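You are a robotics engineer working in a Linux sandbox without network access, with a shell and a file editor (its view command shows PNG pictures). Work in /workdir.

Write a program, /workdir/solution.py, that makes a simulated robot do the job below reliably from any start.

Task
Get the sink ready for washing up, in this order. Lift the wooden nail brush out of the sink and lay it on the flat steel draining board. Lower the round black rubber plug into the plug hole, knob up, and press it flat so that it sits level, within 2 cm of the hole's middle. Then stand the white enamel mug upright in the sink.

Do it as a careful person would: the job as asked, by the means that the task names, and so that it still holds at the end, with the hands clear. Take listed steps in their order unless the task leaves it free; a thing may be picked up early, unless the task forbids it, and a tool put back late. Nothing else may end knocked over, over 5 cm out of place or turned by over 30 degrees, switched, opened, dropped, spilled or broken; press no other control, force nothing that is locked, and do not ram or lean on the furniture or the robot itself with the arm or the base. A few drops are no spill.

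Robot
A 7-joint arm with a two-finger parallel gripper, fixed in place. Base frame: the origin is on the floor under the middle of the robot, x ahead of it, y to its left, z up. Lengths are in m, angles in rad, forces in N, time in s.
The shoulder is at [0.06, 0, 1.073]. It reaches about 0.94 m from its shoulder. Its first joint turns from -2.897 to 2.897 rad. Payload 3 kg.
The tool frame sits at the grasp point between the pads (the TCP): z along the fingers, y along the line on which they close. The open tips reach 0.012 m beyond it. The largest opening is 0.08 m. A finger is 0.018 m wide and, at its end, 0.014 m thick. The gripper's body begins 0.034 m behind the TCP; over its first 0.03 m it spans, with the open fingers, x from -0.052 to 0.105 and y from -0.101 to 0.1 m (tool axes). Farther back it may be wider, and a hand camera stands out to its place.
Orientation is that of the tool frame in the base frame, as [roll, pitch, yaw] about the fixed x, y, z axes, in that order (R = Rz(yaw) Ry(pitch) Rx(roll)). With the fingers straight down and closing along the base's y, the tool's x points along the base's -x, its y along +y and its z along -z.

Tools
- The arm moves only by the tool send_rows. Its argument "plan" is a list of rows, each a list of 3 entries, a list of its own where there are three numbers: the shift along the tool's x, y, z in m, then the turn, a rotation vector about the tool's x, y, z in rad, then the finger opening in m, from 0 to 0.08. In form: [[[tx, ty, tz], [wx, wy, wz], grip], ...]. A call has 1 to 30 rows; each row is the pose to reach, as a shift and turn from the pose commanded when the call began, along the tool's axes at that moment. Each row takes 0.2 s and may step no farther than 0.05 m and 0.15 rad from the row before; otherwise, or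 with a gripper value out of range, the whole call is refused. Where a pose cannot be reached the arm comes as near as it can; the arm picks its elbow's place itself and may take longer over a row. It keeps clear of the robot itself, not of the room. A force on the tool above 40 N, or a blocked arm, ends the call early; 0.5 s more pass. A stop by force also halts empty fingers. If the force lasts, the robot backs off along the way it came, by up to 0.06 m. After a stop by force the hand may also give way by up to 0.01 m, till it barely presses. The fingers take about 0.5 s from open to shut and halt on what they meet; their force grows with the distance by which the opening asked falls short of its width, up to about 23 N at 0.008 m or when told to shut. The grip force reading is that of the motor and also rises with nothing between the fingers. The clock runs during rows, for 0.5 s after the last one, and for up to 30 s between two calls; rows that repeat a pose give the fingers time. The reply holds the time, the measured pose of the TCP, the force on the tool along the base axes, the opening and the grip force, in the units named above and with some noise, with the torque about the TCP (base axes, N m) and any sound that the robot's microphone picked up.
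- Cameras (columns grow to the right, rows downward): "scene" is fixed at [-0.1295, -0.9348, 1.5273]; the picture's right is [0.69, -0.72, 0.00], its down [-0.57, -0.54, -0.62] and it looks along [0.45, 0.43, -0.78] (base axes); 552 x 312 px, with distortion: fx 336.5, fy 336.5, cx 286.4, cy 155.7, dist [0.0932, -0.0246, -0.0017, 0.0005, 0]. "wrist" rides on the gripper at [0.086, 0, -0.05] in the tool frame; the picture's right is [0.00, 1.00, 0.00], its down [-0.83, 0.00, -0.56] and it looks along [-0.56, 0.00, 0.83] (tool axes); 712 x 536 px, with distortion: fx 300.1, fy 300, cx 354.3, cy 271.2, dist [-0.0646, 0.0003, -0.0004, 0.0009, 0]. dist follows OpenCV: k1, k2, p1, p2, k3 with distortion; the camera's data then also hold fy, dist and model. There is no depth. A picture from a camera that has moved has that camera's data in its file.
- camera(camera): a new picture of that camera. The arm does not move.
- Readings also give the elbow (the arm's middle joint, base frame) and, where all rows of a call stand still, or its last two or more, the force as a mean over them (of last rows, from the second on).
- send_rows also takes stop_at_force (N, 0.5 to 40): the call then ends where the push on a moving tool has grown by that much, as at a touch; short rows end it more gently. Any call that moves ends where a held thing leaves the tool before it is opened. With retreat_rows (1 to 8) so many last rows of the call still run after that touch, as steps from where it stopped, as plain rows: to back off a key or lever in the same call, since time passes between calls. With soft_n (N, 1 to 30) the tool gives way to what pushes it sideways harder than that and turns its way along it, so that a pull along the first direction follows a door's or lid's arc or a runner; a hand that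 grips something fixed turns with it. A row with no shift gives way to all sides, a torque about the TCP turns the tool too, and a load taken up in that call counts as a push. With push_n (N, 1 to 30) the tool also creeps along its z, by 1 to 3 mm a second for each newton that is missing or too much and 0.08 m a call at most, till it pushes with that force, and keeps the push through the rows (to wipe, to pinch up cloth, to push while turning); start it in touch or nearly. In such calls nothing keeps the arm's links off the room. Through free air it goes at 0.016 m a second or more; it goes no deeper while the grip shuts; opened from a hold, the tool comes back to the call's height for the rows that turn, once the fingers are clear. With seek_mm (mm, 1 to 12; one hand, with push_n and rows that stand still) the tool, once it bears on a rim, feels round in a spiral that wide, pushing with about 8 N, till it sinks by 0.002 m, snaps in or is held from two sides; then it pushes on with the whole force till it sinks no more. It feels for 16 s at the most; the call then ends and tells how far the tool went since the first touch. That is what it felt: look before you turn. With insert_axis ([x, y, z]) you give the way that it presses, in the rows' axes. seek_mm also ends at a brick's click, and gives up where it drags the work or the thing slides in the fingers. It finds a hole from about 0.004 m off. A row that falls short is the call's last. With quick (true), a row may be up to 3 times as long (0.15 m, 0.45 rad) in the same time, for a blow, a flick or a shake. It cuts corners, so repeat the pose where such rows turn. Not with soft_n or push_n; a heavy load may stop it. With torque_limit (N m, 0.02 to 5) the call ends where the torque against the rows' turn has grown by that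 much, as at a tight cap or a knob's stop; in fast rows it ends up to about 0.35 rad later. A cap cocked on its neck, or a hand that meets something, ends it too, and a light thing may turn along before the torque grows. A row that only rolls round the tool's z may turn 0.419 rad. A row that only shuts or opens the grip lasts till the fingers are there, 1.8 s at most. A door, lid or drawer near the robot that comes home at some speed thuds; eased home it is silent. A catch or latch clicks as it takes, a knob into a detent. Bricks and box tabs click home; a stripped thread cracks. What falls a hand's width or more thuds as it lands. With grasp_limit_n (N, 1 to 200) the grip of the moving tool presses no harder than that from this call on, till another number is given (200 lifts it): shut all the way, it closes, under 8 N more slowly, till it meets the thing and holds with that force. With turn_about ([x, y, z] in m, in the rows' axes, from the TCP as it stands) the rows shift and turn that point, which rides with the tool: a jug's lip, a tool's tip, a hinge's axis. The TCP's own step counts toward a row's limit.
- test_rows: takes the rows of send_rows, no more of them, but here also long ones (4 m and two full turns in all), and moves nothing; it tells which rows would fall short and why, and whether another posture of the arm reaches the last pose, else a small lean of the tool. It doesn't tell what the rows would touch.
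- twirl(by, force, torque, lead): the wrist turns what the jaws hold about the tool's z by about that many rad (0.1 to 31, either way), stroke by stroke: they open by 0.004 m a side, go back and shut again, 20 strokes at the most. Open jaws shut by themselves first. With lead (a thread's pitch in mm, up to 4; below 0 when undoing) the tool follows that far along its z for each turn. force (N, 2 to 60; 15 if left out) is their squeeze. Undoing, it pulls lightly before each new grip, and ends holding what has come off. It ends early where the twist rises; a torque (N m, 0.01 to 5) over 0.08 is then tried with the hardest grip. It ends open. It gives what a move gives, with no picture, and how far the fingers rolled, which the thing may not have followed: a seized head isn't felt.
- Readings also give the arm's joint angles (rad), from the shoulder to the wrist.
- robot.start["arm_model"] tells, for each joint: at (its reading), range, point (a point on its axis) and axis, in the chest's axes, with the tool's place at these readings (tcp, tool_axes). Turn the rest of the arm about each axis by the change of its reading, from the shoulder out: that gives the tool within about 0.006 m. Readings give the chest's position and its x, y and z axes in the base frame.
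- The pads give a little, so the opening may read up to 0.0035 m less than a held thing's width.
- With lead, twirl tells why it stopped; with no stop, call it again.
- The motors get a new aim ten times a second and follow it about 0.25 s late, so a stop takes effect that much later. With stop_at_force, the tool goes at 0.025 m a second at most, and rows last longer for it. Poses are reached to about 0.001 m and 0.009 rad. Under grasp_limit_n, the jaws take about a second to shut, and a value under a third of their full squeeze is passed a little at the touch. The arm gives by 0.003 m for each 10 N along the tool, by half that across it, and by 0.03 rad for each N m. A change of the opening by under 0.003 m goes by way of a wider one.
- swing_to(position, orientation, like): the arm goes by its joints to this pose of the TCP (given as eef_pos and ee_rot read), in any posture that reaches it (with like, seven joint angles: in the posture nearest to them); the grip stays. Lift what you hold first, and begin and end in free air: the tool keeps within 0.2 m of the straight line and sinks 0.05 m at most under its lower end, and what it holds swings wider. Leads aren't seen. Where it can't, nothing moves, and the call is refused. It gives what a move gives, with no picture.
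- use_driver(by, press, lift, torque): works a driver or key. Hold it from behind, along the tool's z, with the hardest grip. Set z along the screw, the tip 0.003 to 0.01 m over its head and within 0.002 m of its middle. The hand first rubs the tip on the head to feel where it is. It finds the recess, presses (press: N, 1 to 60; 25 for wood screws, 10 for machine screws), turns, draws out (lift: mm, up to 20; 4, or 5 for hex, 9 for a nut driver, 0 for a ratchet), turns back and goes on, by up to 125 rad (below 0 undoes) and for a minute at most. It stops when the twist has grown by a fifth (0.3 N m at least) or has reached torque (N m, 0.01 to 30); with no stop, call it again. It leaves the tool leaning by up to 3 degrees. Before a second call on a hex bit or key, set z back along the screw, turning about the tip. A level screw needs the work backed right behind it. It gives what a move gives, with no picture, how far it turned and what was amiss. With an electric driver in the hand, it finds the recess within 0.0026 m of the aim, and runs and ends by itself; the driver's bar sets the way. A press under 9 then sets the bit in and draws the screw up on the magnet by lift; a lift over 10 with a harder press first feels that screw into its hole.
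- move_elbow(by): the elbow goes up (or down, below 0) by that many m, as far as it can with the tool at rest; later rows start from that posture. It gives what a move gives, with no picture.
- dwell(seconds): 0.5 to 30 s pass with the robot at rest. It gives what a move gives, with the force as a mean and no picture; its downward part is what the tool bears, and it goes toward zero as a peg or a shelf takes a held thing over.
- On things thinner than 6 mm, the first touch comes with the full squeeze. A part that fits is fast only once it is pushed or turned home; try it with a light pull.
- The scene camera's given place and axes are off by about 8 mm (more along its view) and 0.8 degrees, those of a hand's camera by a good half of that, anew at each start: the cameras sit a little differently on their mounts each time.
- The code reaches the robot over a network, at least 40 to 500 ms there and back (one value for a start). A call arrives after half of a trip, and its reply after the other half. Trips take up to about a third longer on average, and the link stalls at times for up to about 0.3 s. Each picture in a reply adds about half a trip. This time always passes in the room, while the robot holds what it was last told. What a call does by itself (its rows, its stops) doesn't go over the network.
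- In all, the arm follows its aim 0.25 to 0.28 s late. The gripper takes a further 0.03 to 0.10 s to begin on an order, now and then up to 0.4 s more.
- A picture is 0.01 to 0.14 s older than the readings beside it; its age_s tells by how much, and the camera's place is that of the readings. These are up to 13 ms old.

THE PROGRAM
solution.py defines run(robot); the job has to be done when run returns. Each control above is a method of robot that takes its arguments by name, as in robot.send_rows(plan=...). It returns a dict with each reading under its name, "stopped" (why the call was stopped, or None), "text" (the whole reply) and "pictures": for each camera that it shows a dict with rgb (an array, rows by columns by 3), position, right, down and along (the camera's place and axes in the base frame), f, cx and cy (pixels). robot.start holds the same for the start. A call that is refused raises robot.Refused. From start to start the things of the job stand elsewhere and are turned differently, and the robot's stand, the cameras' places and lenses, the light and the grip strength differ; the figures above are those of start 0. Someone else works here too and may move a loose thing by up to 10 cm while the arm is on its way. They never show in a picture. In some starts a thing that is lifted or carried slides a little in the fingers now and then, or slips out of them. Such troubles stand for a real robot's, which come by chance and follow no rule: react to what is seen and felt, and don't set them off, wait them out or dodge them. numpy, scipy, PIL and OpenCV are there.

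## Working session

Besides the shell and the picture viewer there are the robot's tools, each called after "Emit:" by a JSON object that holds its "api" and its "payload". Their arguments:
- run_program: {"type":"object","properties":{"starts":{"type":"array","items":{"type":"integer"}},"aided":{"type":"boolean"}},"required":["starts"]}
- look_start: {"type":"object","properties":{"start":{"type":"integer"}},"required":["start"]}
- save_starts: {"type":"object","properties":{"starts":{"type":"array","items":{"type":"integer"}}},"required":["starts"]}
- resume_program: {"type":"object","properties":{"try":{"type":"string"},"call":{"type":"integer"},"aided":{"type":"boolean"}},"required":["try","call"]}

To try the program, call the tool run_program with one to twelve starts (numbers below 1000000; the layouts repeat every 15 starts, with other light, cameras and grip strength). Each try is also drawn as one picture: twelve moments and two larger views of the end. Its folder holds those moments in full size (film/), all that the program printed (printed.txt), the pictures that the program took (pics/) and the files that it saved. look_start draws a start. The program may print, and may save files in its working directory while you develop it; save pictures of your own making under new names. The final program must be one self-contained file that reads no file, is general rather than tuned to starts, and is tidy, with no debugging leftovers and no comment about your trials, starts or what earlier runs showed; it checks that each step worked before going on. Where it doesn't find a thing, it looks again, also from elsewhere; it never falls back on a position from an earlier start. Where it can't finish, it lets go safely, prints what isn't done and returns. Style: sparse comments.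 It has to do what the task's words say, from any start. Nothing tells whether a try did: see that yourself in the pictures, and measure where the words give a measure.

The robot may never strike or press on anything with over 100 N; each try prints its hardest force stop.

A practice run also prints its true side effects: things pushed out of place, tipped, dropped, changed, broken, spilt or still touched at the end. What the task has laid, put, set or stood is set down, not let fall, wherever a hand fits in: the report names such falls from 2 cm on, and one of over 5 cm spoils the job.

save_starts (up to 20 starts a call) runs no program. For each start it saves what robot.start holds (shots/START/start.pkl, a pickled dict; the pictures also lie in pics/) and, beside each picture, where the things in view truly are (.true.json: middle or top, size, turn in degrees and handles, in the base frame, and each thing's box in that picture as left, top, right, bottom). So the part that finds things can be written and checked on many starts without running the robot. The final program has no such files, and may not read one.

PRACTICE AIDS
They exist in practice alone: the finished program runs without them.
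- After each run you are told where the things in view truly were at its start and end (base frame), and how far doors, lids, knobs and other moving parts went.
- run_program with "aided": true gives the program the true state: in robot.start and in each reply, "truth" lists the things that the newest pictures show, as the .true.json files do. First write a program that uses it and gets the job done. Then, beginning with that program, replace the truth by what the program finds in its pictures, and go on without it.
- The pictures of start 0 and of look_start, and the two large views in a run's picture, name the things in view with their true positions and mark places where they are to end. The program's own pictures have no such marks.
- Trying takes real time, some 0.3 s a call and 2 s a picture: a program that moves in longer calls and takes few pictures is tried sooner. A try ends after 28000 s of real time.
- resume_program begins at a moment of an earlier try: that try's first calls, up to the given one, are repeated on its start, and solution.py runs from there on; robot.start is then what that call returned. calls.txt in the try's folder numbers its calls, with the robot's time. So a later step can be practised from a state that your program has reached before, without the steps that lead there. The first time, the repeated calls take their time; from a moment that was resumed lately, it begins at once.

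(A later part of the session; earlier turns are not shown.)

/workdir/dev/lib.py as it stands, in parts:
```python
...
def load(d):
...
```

Emit:
{"api": "run_program", "payload": {"starts": [112,113,114,115,116,117,118,119,120,121,122,123], "aided": false}}

```text
start 112: the program ran to its end; ended at 285 s after 134 calls; force stops 0; side effects: none; picture: runs/032_start112/film.png
truly, at the start (base frame, m): nail brush middle [0.682, 0.196, 0.657], turned -90.0 degrees; draining board top [0.625, -0.305, 0.794], turned -90.0 degrees; sink plug middle [0.545, -0.245, 0.808], turned -90.0 degrees; plug hole top [0.67, 0.196, 0.632], turned -90.0 degrees; enamel mug middle [0.676, -0.286, 0.834], turned 1.0 degrees; sink top [0.682, 0.196, 0.64], turned -90.0 degrees
truly, at the end (base frame, m): nail brush middle [0.569, -0.411, 0.811], turned 180.0 degrees; draining board top [0.625, -0.305, 0.794], turned -90.0 degrees; sink plug middle [0.67, 0.196, 0.646], turned -108.0 degrees; plug hole top [0.67, 0.196, 0.632], turned -90.0 degrees; enamel mug middle [0.666, 0.025, 0.68], turned -32.0 degrees; sink top [0.682, 0.196, 0.64], turned -90.0 degrees; hand gel pump middle [0.914, -0.329, 1.019], slid to -0.0 (shut 0.0, open 0.012); dish soap cap middle [0.921, -0.263, 0.964], turned -102.0 degrees; foam soap pump middle [0.925, -0.406, 0.947], slid to -0.0 (shut 0.0, open 0.014); hand gel bottle middle [0.919, -0.33, 0.896], turned -90.0 degrees; dish soap bottle middle [0.921, -0.263, 0.876], turned -102.0 degrees
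truly, parts that move: tap spout turns from 0 (shut) to 40 (open) degrees: 0 at the start, 0 to 0 on the way, 0 at the end; tap lever turns from 0 (shut) to 80 (open) degrees: -0 at the start, -0 to -0 on the way, -0 at the end; hand gel pump slides from 0 (shut) to 12 (open) mm: -0 at the start, -0 to -0 on the way, -0 at the end; foam soap pump slides from 0 (shut) to 14 (open) mm: -0 at the start, -0 to -0 on the way, -0 at the end
The sink is ready.

start 113: the program ran to its end; ended at 185 s after 84 calls; force stops 0; side effects: none; picture: runs/032_start113/film.png
truly, at the start (base frame, m): nail brush middle [0.682, 0.196, 0.657], turned -90.0 degrees; draining board top [0.625, -0.305, 0.794], turned -90.0 degrees; sink plug middle [0.545, -0.245, 0.808], turned -90.0 degrees; plug hole top [0.67, 0.196, 0.632], turned -90.0 degrees; enamel mug middle [0.495, -0.398, 0.834], turned 114.0 degrees; sink top [0.682, 0.196, 0.64], turned -90.0 degrees; sink drawer middle [0.57, -0.321, 0.68], slid to 0.0 (shut 0.0, open 0.33)
truly, at the end (base frame, m): nail brush middle [0.69, -0.21, 0.811], turned -180.0 degrees; draining board top [0.625, -0.305, 0.794], turned -90.0 degrees; sink plug middle [0.67, 0.196, 0.646], turned -91.0 degrees; plug hole top [0.67, 0.196, 0.632], turned -90.0 degrees; enamel mug middle [0.603, 0.066, 0.68], turned 128.0 degrees; sink top [0.682, 0.196, 0.64], turned -90.0 degrees; sink drawer middle [0.57, -0.321, 0.68], slid to 0.0 (shut 0.0, open 0.33); hand gel pump middle [0.914, -0.329, 1.019], slid to -0.0 (shut 0.0, open 0.012); dish soap cap middle [0.921, -0.263, 0.964], turned -102.0 degrees; foam soap pump middle [0.925, -0.407, 0.947], slid to -0.0 (shut 0.0, open 0.014); hand gel bottle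 middle [0.919, -0.33, 0.896], turned -90.0 degrees; dish soap bottle middle [0.921, -0.263, 0.876], turned -102.0 degrees
truly, parts that move: sink drawer slides from 0 (shut) to 330 (open) mm: 0 at the start, 0 to 0 on the way, 0 at the end; tap spout turns from 0 (shut) to 40 (open) degrees: 0 at the start, 0 to 0 on the way, 0 at the end; tap lever turns from 0 (shut) to 80 (open) degrees: -0 at the start, -0 to -0 on the way, -0 at the end; hand gel pump slides from 0 (shut) to 12 (open) mm: -0 at the start, -0 to -0 on the way, -0 at the end; foam soap pump slides from 0 (shut) to 14 (open) mm: -0 at the start, -0 to -0 on the way, -0 at the end
The sink is ready.

start 114: the program ran to its end; ended at 177 s after 83 calls; force stops 0; side effects: none; picture: runs/032_start114/film.png
truly, at the start (base frame, m): nail brush middle [0.379, 0.656, 0.657], turned -45.0 degrees; draining board top [0.693, 0.262, 0.794], turned -45.0 degrees; sink plug middle [0.594, 0.247, 0.808], turned -45.0 degrees; plug hole top [0.371, 0.648, 0.632], turned -45.0 degrees; enamel mug middle [0.713, 0.437, 0.834], turned 144.0 degrees; sink top [0.379, 0.656, 0.64], turned -45.0 degrees; tap spout middle [0.532, 0.673, 0.961], turned to 0.0 degrees (shut 0.0, open 40.0); tap lever middle [0.664, 0.649, 0.928], turned to -0.0 degrees (shut 0.0, open 80.0)
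truly, at the end (base frame, m): nail brush middle [0.728, 0.234, 0.811], turned -90.0 degrees; draining board top [0.693, 0.262, 0.794], turned -45.0 degrees; sink plug middle [0.37, 0.648, 0.646], turned -45.0 degrees; plug hole top [0.371, 0.648, 0.632], turned -45.0 degrees; enamel mug middle [0.485, 0.552, 0.68], turned 86.0 degrees; sink top [0.379, 0.656, 0.64], turned -45.0 degrees; sink drawer middle [0.666, 0.211, 0.68], slid to 0.0 (shut 0.0, open 0.33); hand gel pump middle [0.914, 0.449, 1.019], slid to -0.0 (shut 0.0, open 0.012); dish soap cap middle [0.873, 0.501, 0.964], turned -57.0 degrees; foam soap pump middle [0.977, 0.402, 0.947], slid to -0.0 (shut 0.0, open 0.014); hand gel bottle middle [0.918, 0.452, 0.896], turned -45.0 degrees; dish soap bottle middle [0.873, 0.501, 0.876], turned -57.0 degrees
truly, parts that move: tap spout turns from 0 (shut) to 40 (open) degrees: 0 at the start, 0 to 0 on the way, 0 at the end; tap lever turns from 0 (shut) to 80 (open) degrees: -0 at the start, -0 to -0 on the way, -0 at the end; sink drawer slides from 0 (shut) to 330 (open) mm: 0 at the start, 0 to 0 on the way, 0 at the end; hand gel pump slides from 0 (shut) to 12 (open) mm: -0 at the start, -0 to -0 on the way, -0 at the end; foam soap pump slides from 0 (shut) to 14 (open) mm: -0 at the start, -0 to -0 on the way, -0 at the end; centre sink door turns from 0 (shut) to 100 (open) degrees: 0 at the start, 0 to 0 on the way, 0 at the end; stickered sink door turns from 0 (shut) to 88 (open) degrees: 0 at the start, 0 to 0 on the way, 0 at the end
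The sink is ready.

start 115: the program ran to its end; ended at 182 s after 79 calls; force stops 0; side effects: none; picture: runs/032_start115/film.png
truly, at the start (base frame, m): nail brush middle [0.732, 0.146, 0.657], turned -90.0 degrees; draining board top [0.675, -0.355, 0.794], turned -90.0 degrees; sink plug middle [0.643, -0.263, 0.808], turned -90.0 degrees; plug hole top [0.72, 0.146, 0.632], turned -90.0 degrees; enamel mug middle [0.613, -0.465, 0.834], turned 103.0 degrees; sink top [0.732, 0.146, 0.64], turned -90.0 degrees
truly, at the end (base frame, m): nail brush middle [0.741, -0.34, 0.811], turned -135.0 degrees; draining board top [0.675, -0.355, 0.794], turned -90.0 degrees; sink plug middle [0.721, 0.146, 0.646], turned -87.0 degrees; plug hole top [0.72, 0.146, 0.632], turned -90.0 degrees; enamel mug middle [0.652, 0.016, 0.68], turned 129.0 degrees; sink top [0.732, 0.146, 0.64], turned -90.0 degrees; sink drawer middle [0.62, -0.371, 0.68], slid to 0.0 (shut 0.0, open 0.33); hand gel pump middle [0.964, -0.379, 1.019], slid to -0.0 (shut 0.0, open 0.012); dish soap cap middle [0.971, -0.313, 0.964], turned -102.0 degrees; foam soap pump middle [0.975, -0.456, 0.947], slid to -0.0 (shut 0.0, open 0.014); hand gel bottle middle [0.969, -0.38, 0.896], turned -90.0 degrees; dish soap bottle middle [0.971, -0.313, 0.876], turned -102.0 degrees
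truly, parts that move: tap spout turns from 0 (shut) to 40 (open) degrees: 0 at the start, 0 to 0 on the way, 0 at the end; tap lever turns from 0 (shut) to 80 (open) degrees: -0 at the start, -0 to -0 on the way, -0 at the end; sink drawer slides from 0 (shut) to 330 (open) mm: 0 at the start, 0 to 0 on the way, 0 at the end; hand gel pump slides from 0 (shut) to 12 (open) mm: -0 at the start, -0 to -0 on the way, -0 at the end; foam soap pump slides from 0 (shut) to 14 (open) mm: -0 at the start, -0 to -0 on the way, -0 at the end
The sink is ready.

start 116: the program ran to its end; ended at 169 s after 81 calls; force stops 0; side effects: none; picture: runs/032_start116/film.png
truly, at the start (base frame, m): nail brush middle [0.55, -0.344, 0.657], turned -135.0 degrees; draining board top [0.156, -0.658, 0.794], turned -135.0 degrees; sink plug middle [0.112, -0.673, 0.808], turned 134.0 degrees; plug hole top [0.542, -0.335, 0.632], turned -135.0 degrees; enamel mug middle [0.255, -0.611, 0.834], turned 26.0 degrees; sink top [0.55, -0.344, 0.64], turned -135.0 degrees; tap spout middle [0.567, -0.497, 0.961], turned to 0.0 degrees (shut 0.0, open 40.0); tap lever middle [0.543, -0.628, 0.928], turned to -0.0 degrees (shut 0.0, open 80.0); dish soap cap middle [0.395, -0.837, 0.964], turned -147.0 degrees; hand gel pump middle [0.343, -0.879, 1.019], slid to -0.0 (shut 0.0, open 0.012); yellow sponge middle [0.455, -0.74, 0.817]; sponge tray middle [0.483, -0.72, 0.825], turned -133.0 degrees
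truly, at the end (base frame, m): nail brush middle [0.113, -0.513, 0.811], turned -135.0 degrees; draining board top [0.156, -0.658, 0.794], turned -135.0 degrees; sink plug middle [0.541, -0.335, 0.646], turned 119.0 degrees; plug hole top [0.542, -0.335, 0.632], turned -135.0 degrees; enamel mug middle [0.418, -0.395, 0.68], turned 84.0 degrees; sink top [0.55, -0.344, 0.64], turned -135.0 degrees; hand gel pump middle [0.343, -0.879, 1.019], slid to -0.0 (shut 0.0, open 0.012); dish soap cap middle [0.395, -0.837, 0.964], turned -147.0 degrees; foam soap pump middle [0.296, -0.941, 0.947], slid to -0.0 (shut 0.0, open 0.014); hand gel bottle middle [0.346, -0.883, 0.896], turned -135.0 degrees; dish soap bottle middle [0.395, -0.837, 0.876], turned -147.0 degrees
truly, parts that move: tap spout turns from 0 (shut) to 40 (open) degrees: 0 at the start, 0 to 0 on the way, 0 at the end; tap lever turns from 0 (shut) to 80 (open) degrees: -0 at the start, -0 to -0 on the way, -0 at the end; hand gel pump slides from 0 (shut) to 12 (open) mm: -0 at the start, -0 to -0 on the way, -0 at the end; foam soap pump slides from 0 (shut) to 14 (open) mm: -0 at the start, -0 to -0 on the way, -0 at the end
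The sink is ready.

start 117: the program ran to its end; ended at 242 s after 103 calls; force stops 0; side effects: none; picture: runs/032_start117/film.png
truly, at the start (base frame, m): nail brush middle [0.55, -0.414, 0.657], turned -135.0 degrees; draining board top [0.156, -0.728, 0.794], turned -135.0 degrees; sink plug middle [0.142, -0.629, 0.808], turned -135.0 degrees; plug hole top [0.542, -0.406, 0.632], turned -135.0 degrees; enamel mug middle [0.173, -0.764, 0.834], turned 87.0 degrees; sink top [0.55, -0.414, 0.64], turned -135.0 degrees
truly, at the end (base frame, m): nail brush middle [0.015, -0.737, 0.811], turned -45.0 degrees; draining board top [0.156, -0.728, 0.794], turned -135.0 degrees; sink plug middle [0.542, -0.405, 0.646], turned -135.0 degrees; plug hole top [0.542, -0.406, 0.632], turned -135.0 degrees; enamel mug middle [0.39, -0.461, 0.68], turned 88.0 degrees; sink top [0.55, -0.414, 0.64], turned -135.0 degrees; sink drawer middle [0.105, -0.701, 0.68], slid to 0.0 (shut 0.0, open 0.33); hand gel pump middle [0.343, -0.949, 1.019], slid to -0.0 (shut 0.0, open 0.012); dish soap cap middle [0.395, -0.908, 0.964], turned -147.0 degrees; foam soap pump middle [0.296, -1.012, 0.947], slid to -0.0 (shut 0.0, open 0.014); hand gel bottle middle [0.346, -0.953, 0.896], turned -135.0 degrees; dish soap bottle middle [0.395, -0.908, 0.876], turned -147.0 degrees
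truly, parts that move: tap spout turns from 0 (shut) to 40 (open) degrees: 0 at the start, 0 to 0 on the way, 0 at the end; tap lever turns from 0 (shut) to 80 (open) degrees: -0 at the start, -0 to -0 on the way, -0 at the end; sink drawer slides from 0 (shut) to 330 (open) mm: 0 at the start, 0 to 0 on the way, 0 at the end; hand gel pump slides from 0 (shut) to 12 (open) mm: -0 at the start, -0 to -0 on the way, -0 at the end; foam soap pump slides from 0 (shut) to 14 (open) mm: -0 at the start, -0 to -0 on the way, -0 at the end
Trying again: the brush slipped out of the fingers.
The sink is ready.

start 118: the program ran to its end; ended at 177 s after 77 calls; force stops 0; side effects: none; picture: runs/032_start118/film.png
truly, at the start (base frame, m): nail brush middle [0.379, 0.585, 0.657], turned -45.0 degrees; draining board top [0.693, 0.191, 0.794], turned -45.0 degrees; sink plug middle [0.594, 0.177, 0.808], turned -45.0 degrees; enamel mug middle [0.83, 0.209, 0.834], turned 86.0 degrees; sink top [0.379, 0.585, 0.64], turned -45.0 degrees
truly, at the end (base frame, m): nail brush middle [0.658, 0.317, 0.811], turned -135.0 degrees; draining board top [0.693, 0.191, 0.794], turned -45.0 degrees; sink plug middle [0.371, 0.577, 0.646], turned -45.0 degrees; plug hole top [0.371, 0.577, 0.632], turned -45.0 degrees; enamel mug middle [0.489, 0.479, 0.68], turned 83.0 degrees; sink top [0.379, 0.585, 0.64], turned -45.0 degrees; sink drawer middle [0.666, 0.14, 0.68], slid to 0.0 (shut 0.0, open 0.33); hand gel pump middle [0.914, 0.378, 1.019], slid to -0.0 (shut 0.0, open 0.012); dish soap cap middle [0.873, 0.43, 0.964], turned -57.0 degrees; foam soap pump middle [0.977, 0.331, 0.947], slid to -0.0 (shut 0.0, open 0.014); hand gel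 bottle middle [0.918, 0.381, 0.896], turned -45.0 degrees; dish soap bottle middle [0.873, 0.43, 0.876], turned -57.0 degrees
truly, parts that move: tap spout turns from 0 (shut) to 40 (open) degrees: 0 at the start, 0 to 0 on the way, 0 at the end; tap lever turns from 0 (shut) to 80 (open) degrees: -0 at the start, -0 to -0 on the way, -0 at the end; sink drawer slides from 0 (shut) to 330 (open) mm: 0 at the start, 0 to 0 on the way, 0 at the end; hand gel pump slides from 0 (shut) to 12 (open) mm: -0 at the start, -0 to -0 on the way, -0 at the end; foam soap pump slides from 0 (shut) to 14 (open) mm: -0 at the start, -0 to -0 on the way, -0 at the end
The sink is ready.

start 119: the program ran to its end; ended at 173 s after 80 calls; force stops 0; side effects: none; picture: runs/032_start119/film.png
truly, at the start (base frame, m): nail brush middle [0.682, 0.096, 0.657], turned -90.0 degrees; draining board top [0.625, -0.405, 0.794], turned -90.0 degrees; sink plug middle [0.511, -0.311, 0.808], turned 90.0 degrees; plug hole top [0.67, 0.096, 0.632], turned -90.0 degrees; enamel mug middle [0.628, -0.272, 0.834], turned 56.0 degrees; sink top [0.682, 0.096, 0.64], turned -90.0 degrees; tap spout middle [0.802, 0.0, 0.961], turned to 0.0 degrees (shut 0.0, open 40.0)
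truly, at the end (base frame, m): nail brush middle [0.688, -0.41, 0.811], turned 179.0 degrees; draining board top [0.625, -0.405, 0.794], turned -90.0 degrees; sink plug middle [0.67, 0.096, 0.646], turned 90.0 degrees; plug hole top [0.67, 0.096, 0.632], turned -90.0 degrees; enamel mug middle [0.663, -0.073, 0.68], turned 39.0 degrees; sink top [0.682, 0.096, 0.64], turned -90.0 degrees; sink drawer middle [0.57, -0.421, 0.68], slid to 0.0 (shut 0.0, open 0.33); hand gel pump middle [0.914, -0.429, 1.019], slid to -0.0 (shut 0.0, open 0.012); dish soap cap middle [0.921, -0.363, 0.964], turned -102.0 degrees; foam soap pump middle [0.925, -0.506, 0.947], slid to -0.0 (shut 0.0, open 0.014); hand gel bottle middle [0.919, -0.43, 0.896], turned -90.0 degrees; dish soap bottle middle [0.921, -0.363, 0.876], turned -102.0 degrees
truly, parts that move: tap spout turns from 0 (shut) to 40 (open) degrees: 0 at the start, 0 to 0 on the way, 0 at the end; tap lever turns from 0 (shut) to 80 (open) degrees: -0 at the start, -0 to -0 on the way, -0 at the end; sink drawer slides from 0 (shut) to 330 (open) mm: 0 at the start, 0 to 0 on the way, 0 at the end; hand gel pump slides from 0 (shut) to 12 (open) mm: -0 at the start, -0 to -0 on the way, -0 at the end; foam soap pump slides from 0 (shut) to 14 (open) mm: -0 at the start, -0 to -0 on the way, -0 at the end
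The sink is ready.

start 120: the program ran to its end; ended at 166 s after 80 calls; force stops 0; side effects: none; picture: runs/032_start120/film.png
truly, at the start (base frame, m): nail brush middle [0.585, -0.379, 0.657], turned -135.0 degrees; draining board top [0.191, -0.693, 0.794], turned -135.0 degrees; sink plug middle [0.177, -0.594, 0.808], turned -135.0 degrees; plug hole top [0.577, -0.371, 0.632], turned -135.0 degrees; enamel mug middle [0.09, -0.709, 0.834], turned -62.0 degrees; sink top [0.585, -0.379, 0.64], turned -135.0 degrees; tap spout middle [0.603, -0.532, 0.961], turned to 0.0 degrees (shut 0.0, open 40.0)
truly, at the end (base frame, m): nail brush middle [0.317, -0.657, 0.811], turned 135.0 degrees; draining board top [0.191, -0.693, 0.794], turned -135.0 degrees; sink plug middle [0.578, -0.371, 0.646], turned -90.0 degrees; plug hole top [0.577, -0.371, 0.632], turned -135.0 degrees; enamel mug middle [0.46, -0.483, 0.68], turned -47.0 degrees; sink top [0.585, -0.379, 0.64], turned -135.0 degrees; sink drawer middle [0.14, -0.666, 0.68], slid to 0.0 (shut 0.0, open 0.33); hand gel pump middle [0.378, -0.914, 1.019], slid to -0.0 (shut 0.0, open 0.012); dish soap cap middle [0.43, -0.873, 0.964], turned -147.0 degrees; foam soap pump middle [0.331, -0.977, 0.947], slid to -0.0 (shut 0.0, open 0.014); hand gel bottle middle [0.381, -0.918, 0.896], turned -135.0 degrees; dish soap bottle middle [0.43, -0.873, 0.876], turned -147.0 degrees
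truly, parts that move: tap spout turns from 0 (shut) to 40 (open) degrees: 0 at the start, 0 to 0 on the way, 0 at the end; tap lever turns from 0 (shut) to 80 (open) degrees: -0 at the start, -0 to -0 on the way, -0 at the end; sink drawer slides from 0 (shut) to 330 (open) mm: 0 at the start, 0 to 0 on the way, 0 at the end; hand gel pump slides from 0 (shut) to 12 (open) mm: -0 at the start, -0 to -0 on the way, -0 at the end; foam soap pump slides from 0 (shut) to 14 (open) mm: -0 at the start, -0 to -0 on the way, -0 at the end; centre sink door turns from 0 (shut) to 100 (open) degrees: 0 at the start, 0 to 0 on the way, 0 at the end; stickered sink door turns from 0 (shut) to 88 (open) degrees: 0 at the start, 0 to 0 on the way, 0 at the end
The sink is ready.

start 121: the program ran to its end; ended at 176 s after 79 calls; force stops 0; side effects: none; picture: runs/032_start121/film.png
truly, at the start (base frame, m): nail brush middle [0.55, -0.344, 0.657], turned -135.0 degrees; draining board top [0.156, -0.658, 0.794], turned -135.0 degrees; sink plug middle [0.142, -0.559, 0.808], turned -135.0 degrees; plug hole top [0.542, -0.335, 0.632], turned -135.0 degrees; enamel mug middle [0.258, -0.671, 0.834], turned 62.0 degrees; sink top [0.55, -0.344, 0.64], turned -135.0 degrees; sink drawer middle [0.105, -0.63, 0.68], slid to 0.0 (shut 0.0, open 0.33)
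truly, at the end (base frame, m): nail brush middle [0.083, -0.676, 0.811], turned 135.0 degrees; draining board top [0.156, -0.658, 0.794], turned -135.0 degrees; sink plug middle [0.541, -0.335, 0.646], turned -135.0 degrees; plug hole top [0.542, -0.335, 0.632], turned -135.0 degrees; enamel mug middle [0.4, -0.378, 0.68], turned 92.0 degrees; sink top [0.55, -0.344, 0.64], turned -135.0 degrees; sink drawer middle [0.105, -0.63, 0.68], slid to 0.0 (shut 0.0, open 0.33); hand gel pump middle [0.343, -0.879, 1.019], slid to -0.0 (shut 0.0, open 0.012); dish soap cap middle [0.395, -0.837, 0.964], turned -147.0 degrees; foam soap pump middle [0.296, -0.941, 0.947], slid to -0.0 (shut 0.0, open 0.014); hand gel bottle middle [0.346, -0.883, 0.896], turned -135.0 degrees; dish soap bottle middle [0.395, -0.837, 0.876], turned -147.0 degrees
truly, parts that move: sink drawer slides from 0 (shut) to 330 (open) mm: 0 at the start, 0 to 0 on the way, 0 at the end; tap spout turns from 0 (shut) to 40 (open) degrees: 0 at the start, 0 to 0 on the way, 0 at the end; tap lever turns from 0 (shut) to 80 (open) degrees: -0 at the start, -0 to -0 on the way, -0 at the end; hand gel pump slides from 0 (shut) to 12 (open) mm: -0 at the start, -0 to -0 on the way, -0 at the end; foam soap pump slides from 0 (shut) to 14 (open) mm: -0 at the start, -0 to -0 on the way, -0 at the end; centre sink door turns from 0 (shut) to 100 (open) degrees: 0 at the start, 0 to 0 on the way, 0 at the end; stickered sink door turns from 0 (shut) to 88 (open) degrees: 0 at the start, 0 to 0 on the way, 0 at the end
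The sink is ready.

start 122: the program ran to its end; ended at 185 s after 83 calls; force stops 0; side effects: none; picture: runs/032_start122/film.png
truly, at the start (base frame, m): nail brush middle [0.379, 0.515, 0.657], turned -45.0 degrees; draining board top [0.693, 0.12, 0.794], turned -45.0 degrees; sink plug middle [0.665, 0.106, 0.808], turned 136.0 degrees; plug hole top [0.37, 0.506, 0.632], turned -45.0 degrees; enamel mug middle [0.821, 0.083, 0.834], turned 63.0 degrees; sink top [0.379, 0.515, 0.64], turned -45.0 degrees
truly, at the end (base frame, m): nail brush middle [0.657, 0.248, 0.811], turned -135.0 degrees; draining board top [0.693, 0.12, 0.794], turned -45.0 degrees; sink plug middle [0.37, 0.506, 0.646], turned 136.0 degrees; plug hole top [0.37, 0.506, 0.632], turned -45.0 degrees; enamel mug middle [0.482, 0.383, 0.68], turned 95.0 degrees; sink top [0.379, 0.515, 0.64], turned -45.0 degrees; sink drawer middle [0.665, 0.07, 0.68], slid to 0.0 (shut 0.0, open 0.33); hand gel pump middle [0.914, 0.308, 1.019], slid to -0.0 (shut 0.0, open 0.012); dish soap cap middle [0.872, 0.36, 0.964], turned -57.0 degrees; foam soap pump middle [0.977, 0.261, 0.947], slid to -0.0 (shut 0.0, open 0.014); hand gel bottle middle [0.918, 0.311, 0.896], turned -45.0 degrees; dish soap bottle middle [0.872, 0.36, 0.876], turned -57.0 degrees
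truly, parts that move: tap spout turns from 0 (shut) to 40 (open) degrees: 0 at the start, 0 to 0 on the way, 0 at the end; tap lever turns from 0 (shut) to 80 (open) degrees: -0 at the start, -0 to -0 on the way, -0 at the end; sink drawer slides from 0 (shut) to 330 (open) mm: 0 at the start, 0 to 0 on the way, 0 at the end; hand gel pump slides from 0 (shut) to 12 (open) mm: -0 at the start, -0 to -0 on the way, -0 at the end; foam soap pump slides from 0 (shut) to 14 (open) mm: -0 at the start, -0 to -0 on the way, -0 at the end; centre sink door turns from 0 (shut) to 100 (open) degrees: 0 at the start, 0 to 0 on the way, 0 at the end; stickered sink door turns from 0 (shut) to 88 (open) degrees: 0 at the start, 0 to 0 on the way, 0 at the end
The sink is ready.

start 123: the program ran to its end; ended at 178 s after 87 calls; force stops 0; side effects: none; picture: runs/032_start123/film.png
truly, at the start (base frame, m): nail brush middle [0.414, 0.55, 0.657], turned -45.0 degrees; draining board top [0.728, 0.156, 0.794], turned -45.0 degrees; sink plug middle [0.595, 0.151, 0.808], turned 135.0 degrees; plug hole top [0.406, 0.542, 0.632], turned -45.0 degrees; enamel mug middle [0.7, 0.218, 0.834], turned -108.0 degrees; sink top [0.414, 0.55, 0.64], turned -45.0 degrees; tap spout middle [0.567, 0.567, 0.961], turned to 0.0 degrees (shut 0.0, open 40.0)
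truly, at the end (base frame, m): nail brush middle [0.718, 0.054, 0.811], turned -135.0 degrees; draining board top [0.728, 0.156, 0.794], turned -45.0 degrees; sink plug middle [0.406, 0.542, 0.646], turned 137.0 degrees; plug hole top [0.406, 0.542, 0.632], turned -45.0 degrees; enamel mug middle [0.496, 0.407, 0.68], turned -137.0 degrees; sink top [0.414, 0.55, 0.64], turned -45.0 degrees; sink drawer middle [0.701, 0.105, 0.68], slid to 0.0 (shut 0.0, open 0.33); hand gel pump middle [0.949, 0.343, 1.019], slid to -0.0 (shut 0.0, open 0.012); dish soap cap middle [0.908, 0.395, 0.964], turned -57.0 degrees; foam soap pump middle [1.012, 0.296, 0.947], slid to -0.0 (shut 0.0, open 0.014); hand gel bottle middle [0.954, 0.346, 0.896], turned -45.0 degrees; dish soap bottle middle [0.908, 0.395, 0.876], turned -57.0 degrees
truly, parts that move: tap spout turns from 0 (shut) to 40 (open) degrees: 0 at the start, 0 to 0 on the way, 0 at the end; tap lever turns from 0 (shut) to 80 (open) degrees: -0 at the start, -0 to -0 on the way, -0 at the end; sink drawer slides from 0 (shut) to 330 (open) mm: 0 at the start, 0 to 0 on the way, 0 at the end; hand gel pump slides from 0 (shut) to 12 (open) mm: -0 at the start, -0 to -0 on the way, -0 at the end; foam soap pump slides from 0 (shut) to 14 (open) mm: -0 at the start, -0 to -0 on the way, -0 at the end; centre sink door turns from 0 (shut) to 100 (open) degrees: 0 at the start, 0 to 0 on the way, 0 at the end; stickered sink door turns from 0 (shut) to 88 (open) degrees: 0 at the start, 0 to 0 on the way, 0 at the end
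The sink is ready.
```

View /workdir/runs/032_start112/film.png

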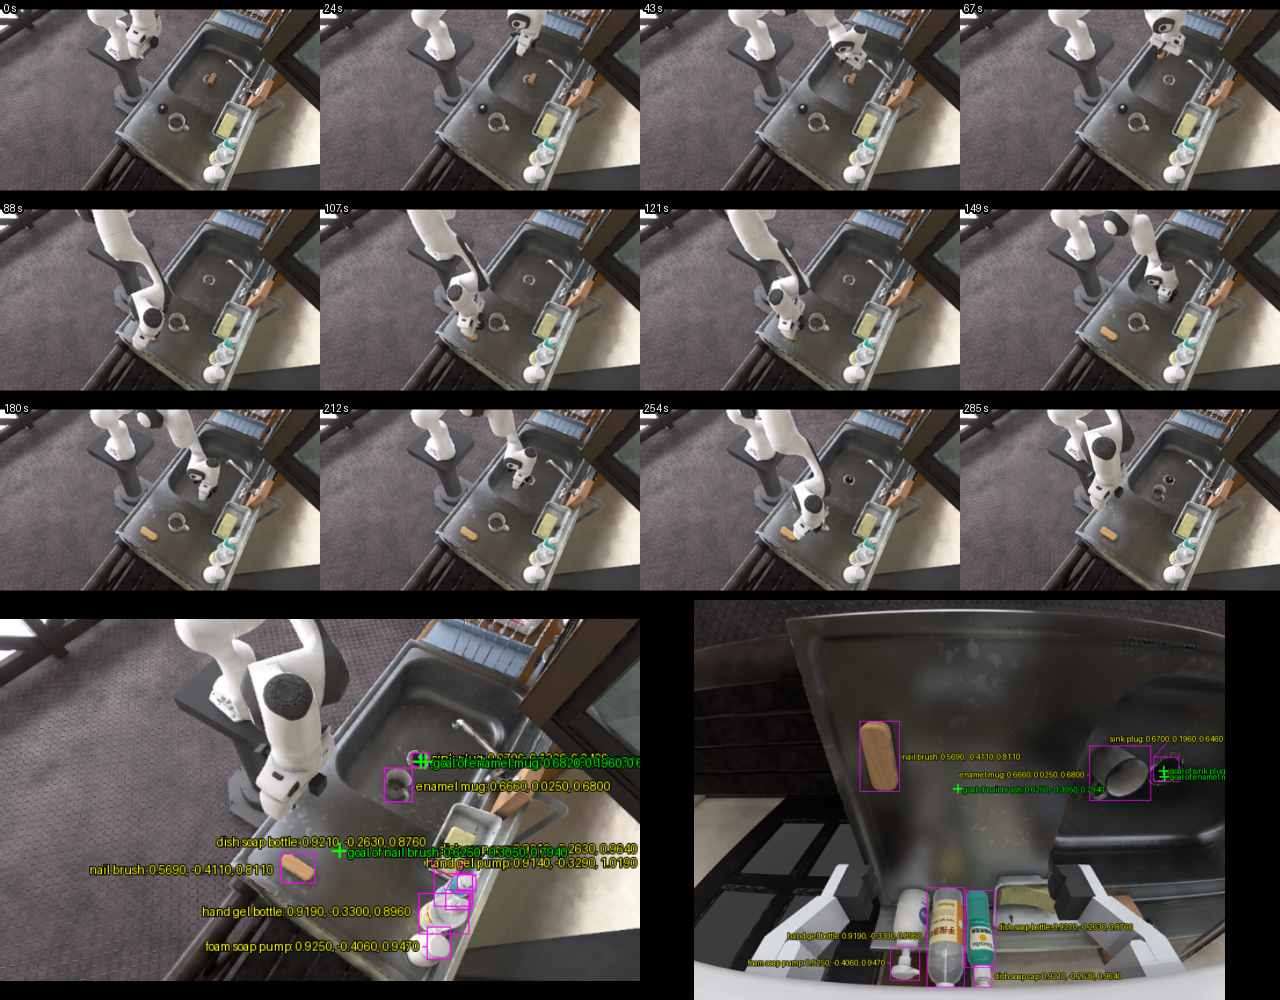

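View /workdir/runs/032_start117/film.png

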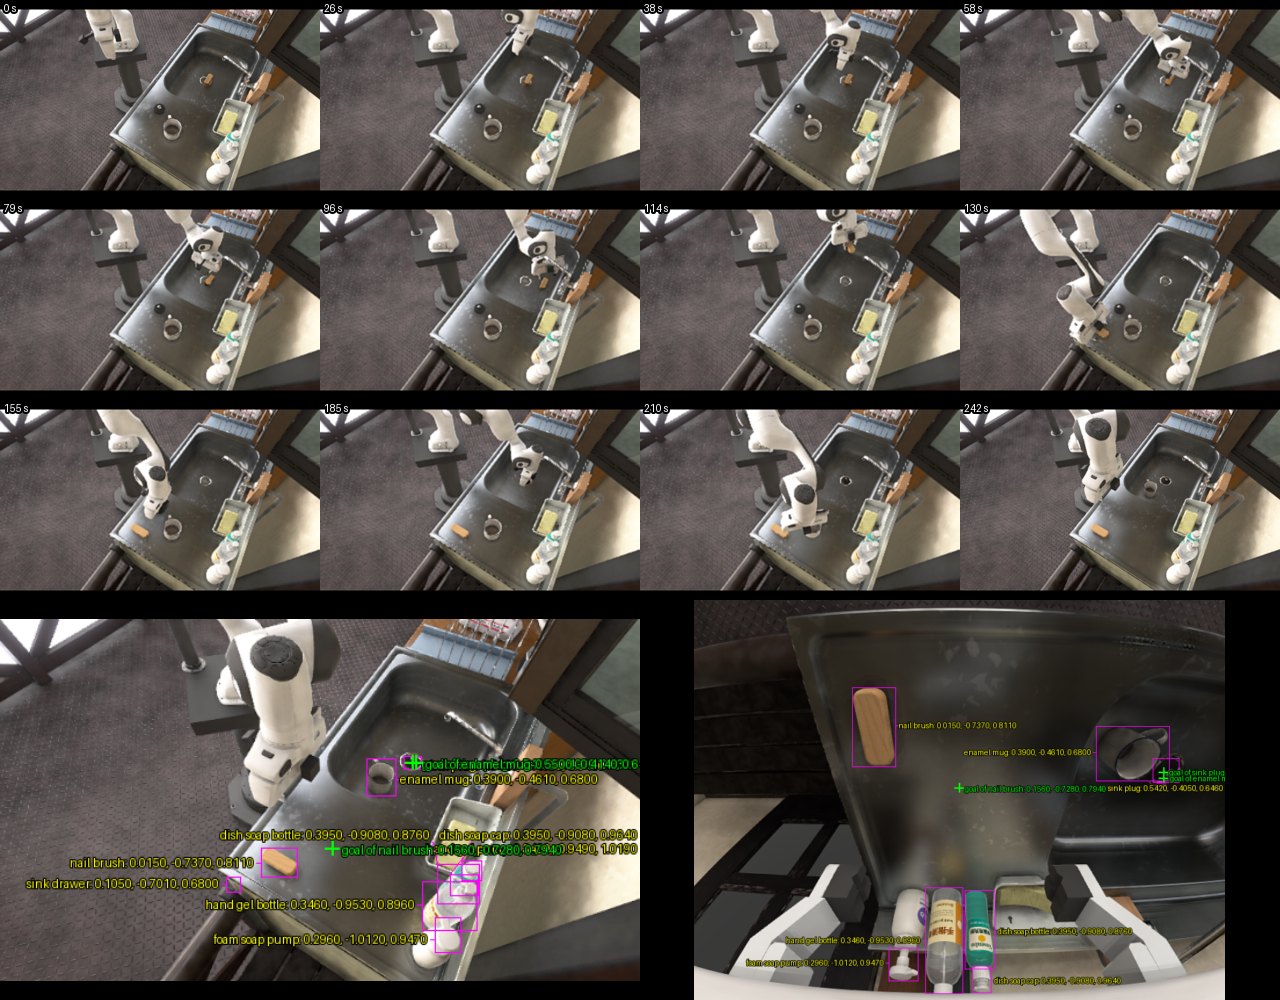

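```bash
cd /workdir && ls runs/032_start112 runs/032_start112/pics && cut -c1-220 runs/032_start112/calls.txt
```

```text
runs/032_start112:
calls.txt
film
film.png
pics
printed.txt
solution.py

runs/032_start112/pics:
000_scene.json
000_scene.png
000_wrist.json
000_wrist.png
003_wrist.json
003_wrist.png
006_wrist.json
006_wrist.png
009_wrist.json
009_wrist.png
012_wrist.json
012_wrist.png
016_wrist.json
016_wrist.png
020_wrist.json
020_wrist.png
033_wrist.json
033_wrist.png
039_wrist.json
039_wrist.png
044_wrist.json
044_wrist.png
048_wrist.json
048_wrist.png
051_wrist.json
051_wrist.png
073_wrist.json
073_wrist.png
082_wrist.json
082_wrist.png
085_wrist.json
085_wrist.png
099_wrist.json
099_wrist.png
107_wrist.json
107_wrist.png
110_wrist.json
110_wrist.png
124_wrist.json
124_wrist.png
127_wrist.json
127_wrist.png
140_wrist.json
140_wrist.png
146_wrist.json
146_wrist.png
159_wrist.json
159_wrist.png
161_wrist.json
161_wrist.png
162_wrist.json
162_wrist.png
165_wrist.json
165_wrist.png
1 7.6 s send_rows
2 7.9 s camera
3 15.4 s send_rows
4 15.6 s camera
5 23.8 s send_rows
6 24.0 s camera
7 29.4 s send_rows
8 29.6 s camera
9 35.5 s send_rows
10 39.7 s send_rows
11 39.9 s camera
12 42.9 s send_rows
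13 44.8 s send_rows
14 45.0 s camera
15 47.5 s send_rows
16 48.7 s send_rows
17 52.1 s send_rows
18 54.2 s send_rows
19 55.8 s send_rows
20 67.2 s send_rows
21 72.7 s send_rows
22 74.7 s send_rows
23 75.0 s camera
24 81.0 s send_rows
25 82.5 s send_rows
26 84.2 s send_rows
27 85.6 s send_rows
28 85.9 s camera
29 88.3 s send_rows
30 89.5 s send_rows
31 91.9 s send_rows
32 92.2 s camera
33 94.0 s send_rows
34 96.3 s send_rows
35 96.6 s camera
36 101.4 s send_rows
37 101.7 s camera
38 104.8 s send_rows
39 106.0 s send_rows
40 107.2 s send_rows
41 108.3 s send_rows
42 109.5 s send_rows
43 110.7 s send_rows
44 114.8 s send_rows
45 116.3 s send_rows
46 117.5 s send_rows
47 118.7 s send_rows
48 119.9 s send_rows
49 121.0 s send_rows
50 122.4 s send_rows
51 124.0 s send_rows
52 129.5 s send_rows
53 133.5 s send_rows
54 135.6 s send_rows
55 135.9 s camera
56 141.0 s send_rows
57 142.3 s send_rows
58 147.5 s send_rows
59 148.8 s send_rows
60 150.6 s send_rows
61 152.2 s send_rows
62 152.5 s camera
63 154.2 s send_rows
64 155.8 s send_rows
65 156.1 s camera
66 158.4 s send_rows
67 159.7 s send_rows
68 160.8 s send_rows
69 162.0 s send_rows
70 163.1 s send_rows
71 164.4 s send_rows
72 169.0 s send_rows
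73 170.2 s send_rows
74 171.5 s send_rows
75 173.1 s send_rows
76 175.1 s send_rows
77 175.4 s camera
78 179.9 s send_rows
79 184.9 s send_rows
80 186.3 s send_rows
81 188.0 s send_rows
82 189.6 s send_rows
83 189.9 s camera
84 191.7 s send_rows
85 193.2 s send_rows
86 193.4 s camera
87 195.6 s send_rows
88 196.8 s send_rows
89 197.9 s send_rows
90 199.1 s send_rows
91 200.2 s send_rows
92 204.7 s send_rows
93 205.9 s send_rows
94 207.2 s send_rows
95 208.8 s send_rows
96 210.6 s send_rows
97 212.1 s send_rows
98 212.4 s camera
99 214.7 s send_rows
100 216.1 s send_rows
101 216.4 s camera
102 218.2 s send_rows
103 219.3 s send_rows
104 220.5 s send_rows
105 221.7 s send_rows
106 224.7 s send_rows
107 226.5 s send_rows
108 227.7 s send_rows
109 229.1 s send_rows
110 232.2 s send_rows
111 234.2 s send_rows
112 235.6 s send_rows
113 235.8 s camera
114 237.6 s send_rows
115 240.4 s send_rows
116 245.6 s send_rows
117 247.1 s send_rows
118 247.4 s camera
119 250.0 s send_rows
120 253.8 s send_rows
121 255.1 s send_rows
122 256.7 s send_rows
123 261.2 s send_rows
124 263.3 s send_rows
125 268.7 s send_rows
126 270.1 s send_rows
127 272.0 s send_rows
128 273.4 s send_rows
129 273.6 s camera
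130 277.2 s send_rows
131 277.5 s camera
132 278.9 s camera
133 284.1 s send_rows
134 284.3 s camera
```

```bash
cd /workdir && python -c "
import cv2, numpy as np
ims=[cv2.imread(f'runs/032_start112/pics/{k}_wrist.png') for k in ('073','099','124','140')]
print([i.shape for i in ims])
crops=[cv2.resize(np.uint8(255*(i[230:480,230:480]/255.)**0.6),None,fx=2,fy=2,interpolation=cv2.INTER_CUBIC) for i in ims]
cv2.imwrite('dev/held112.png',np.vstack([np.hstack(crops[:2]),np.hstack(crops[2:])]))
"; cat runs/032_start112/pics/073_wrist.json; cat dev/debug.py
```

```text
[(536, 712, 3), (536, 712, 3), (536, 712, 3), (536, 712, 3)]
{"position": [0.5329, 0.1071, 0.7242], "right": [0.0076, 1.0, -0.0004], "down": [0.6004, -0.0042, 0.7997], "along": [0.7997, -0.0063, -0.6004], "f": 300.1, "cx": 354.3, "cy": 271.2, "fy": 300.0, "dist": [-0.0646, 0.0003, -0.0004, 0.0009, 0], "model": "radial", "age_s": 0.048}

import pickle, time
_run = run
def run(robot):
    log, T, J = [('start', robot.start, None)], {}, {}
    def note(rep):
        for x in rep.get('truth', []) or []: T[x['name']] = x
    note(robot.start)
    out = open('trace.txt', 'w')
    def say(*a): print('%6.1f' % J['j'].arm.reply['time_s'], *a, file=out, flush=True)
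    def true(name):
        x = T.get({'brush': 'nail brush', 'plug': 'sink plug', 'mug': 'enamel mug'}[name]); arm = J['j'].arm
        if not x: return None, 0
        c = np.array(x['centre']) - (0.016 * spokes(np.radians(x['yaw'])) if name == 'mug' else 0)
        return arm.axes.T @ (c - arm.origin), x['tilt']
    def wrap(cls, name, after):
        f = cls.__dict__[name]
        def g(self, *a, **k):
            t = time.process_time(); r = f(self, *a, **k); after(self, a, k, r, time.process_time() - t); return r
        setattr(cls, name, g); undo.append((cls, name, f))
    undo = []
    P = lambda p: np.r_[np.round(p[:3], 4), np.round(np.degrees(p[3:]), 1)].tolist()
    wrap(Job, '__init__', lambda s, a, k, r, t: J.update(j=s))
    def picture(self, camera='wrist'):
        rep = self.robot.camera(camera=camera); note(rep)
        log.append((camera, rep, dict(pose=self.arm.pose, opening=self.arm.reply['opening'], axes=self.arm.axes, origin=self.arm.origin, mount=self.mount)))
        say('pic', len(log) - 1); return rep['pictures'][camera]
    undo.append((Job, 'picture', Job.picture)); Job.picture = picture
    wrap(Arm, 'glide', lambda s, a, k, r, t: say('glide', P(a[0]), 'err', ((s.pose - a[0]) * 1000).round(1).tolist(), 'TOUCH' if r else '', s.reply['contact_force'], s.reply['opening']))
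    joints = []
    wrap(Arm, 'send', lambda s, a, k, r, t: joints.append((s.reply['time_s'], s.pose, s.reply['joint angles'], s.reply['elbow'], s.axes, s.origin, s.reply['chest position'])))
    wrap(Arm, 'grip', lambda s, a, k, r, t: say('grip', a[0], s.reply['opening'], s.reply['grasp_force']))
    wrap(Arm, 'route', lambda s, a, k, r, t: (t > 0.5 or r is None) and say('route', a[1], None if r is None else len(r), 'cpu %.1f' % t))
    wrap(Arm, 'choose', lambda s, a, k, r, t: say('choose', P(r), 'cpu %.1f' % t))
    wrap(Arm, 'touch_down', lambda s, a, k, r, t: say('touch_down above %.1f' % (r * 1000)))
    def found(s, a, k, r, t):
        c, tilt = true(s.name)
        say('find', s.name, None if r[0] is None else P(r[0]), '%.2f' % r[1], '' if c is None or r[0] is None else 'terr %s tilt %s' % (((r[0][:2] - c[:2]) * 1000).round(1), tilt), 'cpu %.1f' % t)
    wrap(Thing, 'find', found)
    def heldf(s, a, k, r, t):
        c, tilt = true('plug')
        say('held', ((r[0] - a[1]) * 1000).round(1), '%.2f' % r[1], '' if c is None else 'terr %s tilt %s' % (((r[0] - c + 0.0135 * UP) * 1000).round(1), tilt))
    wrap(Plug, 'find_held', heldf)
    def sighted(s, a, k, r, t):
        x = T.get('plug hole')
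        say('hole', r, '%.2f' % s.strainers[-1][2] if r else '', (s.mount * 1000).round(1), '' if not x else 'terr %s' % ((HOLE - s.arm.axes.T @ (np.array(x['top']) - s.arm.origin)) * 1000).round(1))
    wrap(Job, 'sight_hole', sighted)
    wrap(Job, 'recover', lambda s, a, k, r, t: say('recovered'))
    try:
        _run(robot)
    finally:
        for c, n, f in undo: setattr(c, n, f)
        pickle.dump(joints, open('joints.pkl', 'wb'))
        pickle.dump(log, open('log.pkl', 'wb'))
```

View /workdir/dev/held112.png

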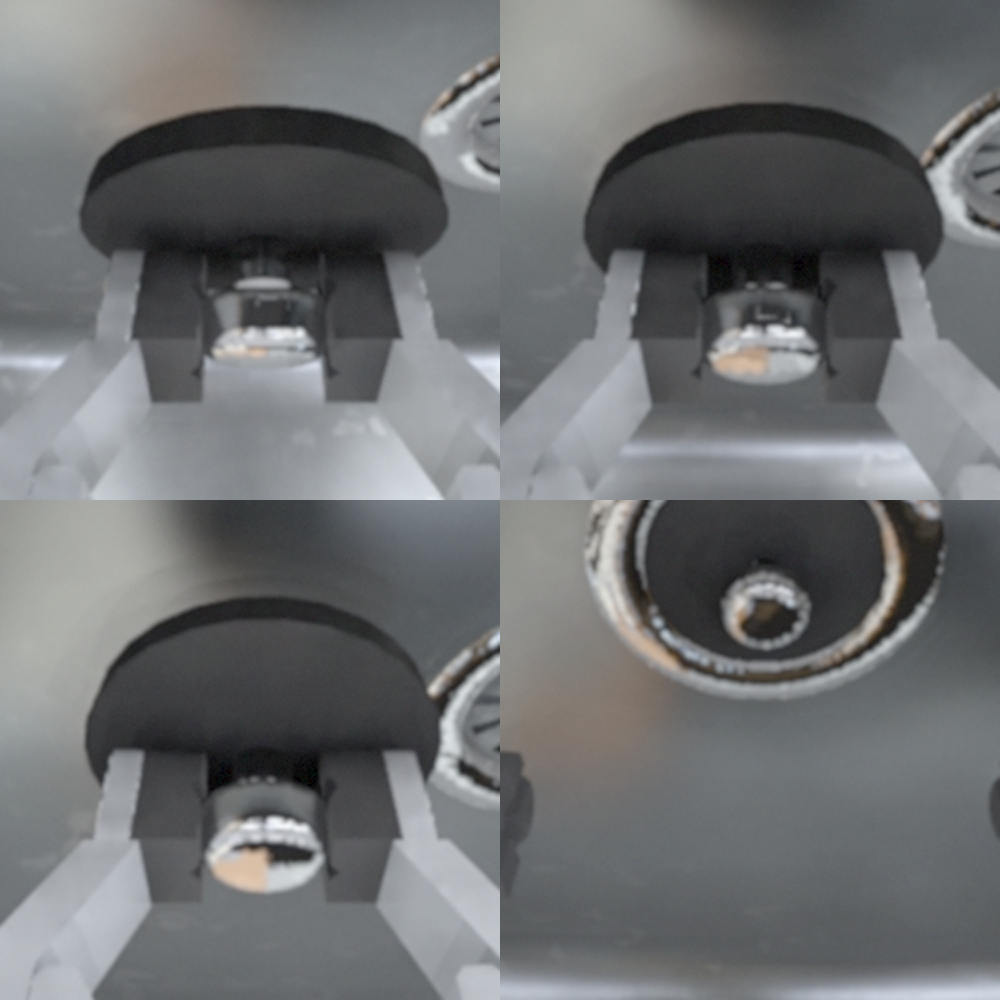

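```bash
cd /workdir && python -c "
import cv2, numpy as np, json
ks=('039','044','048','051','082','085','107','110')
ims=[]
for k in ks:
    j=json.load(open(f'runs/032_start112/pics/{k}_wrist.json')); print(k, j['position'], j['along'], j['right'])
    i=cv2.imread(f'runs/032_start112/pics/{k}_wrist.png'); i=np.uint8(255*(i/255.)**0.7)
    i=cv2.resize(i,(474,357)); cv2.putText(i,k,(5,20),0,0.7,(0,255,255),2); ims.append(i)
ims.append(0*ims[0])
cv2.imwrite('dev/seq112.png',np.vstack([np.hstack(ims[k:k+3]) for k in (0,3,6)]))
"
```

```text
039 [0.495, -0.4109, 0.929] [0.405, 0.0026, -0.9143] [-0.0011, 1.0, 0.0025]
044 [0.4542, -0.2442, 0.9071] [0.6943, -0.0056, -0.7196] [0.0077, 1.0, -0.0004]
048 [0.441, -0.3053, 1.0994] [0.5652, 0.003, -0.8249] [-0.0051, 1.0, 0.0001]
051 [0.4862, -0.3573, 0.9067] [0.7736, 0.2061, -0.5992] [-0.2565, 0.9666, 0.0013]
082 [0.6342, 0.0559, 0.7302] [0.7976, -0.0079, -0.603] [0.0093, 0.9999, -0.0008]
085 [0.6397, 0.0551, 0.7536] [0.6979, 0.0029, -0.7162] [0.0018, 1.0, 0.0058]
107 [0.6183, 0.0559, 0.7433] [0.6927, -0.001, -0.7212] [0.0019, 1.0, 0.0004]
110 [0.6257, 0.0551, 0.757] [0.5592, -0.0011, -0.829] [0.0015, 1.0, -0.0003]
```

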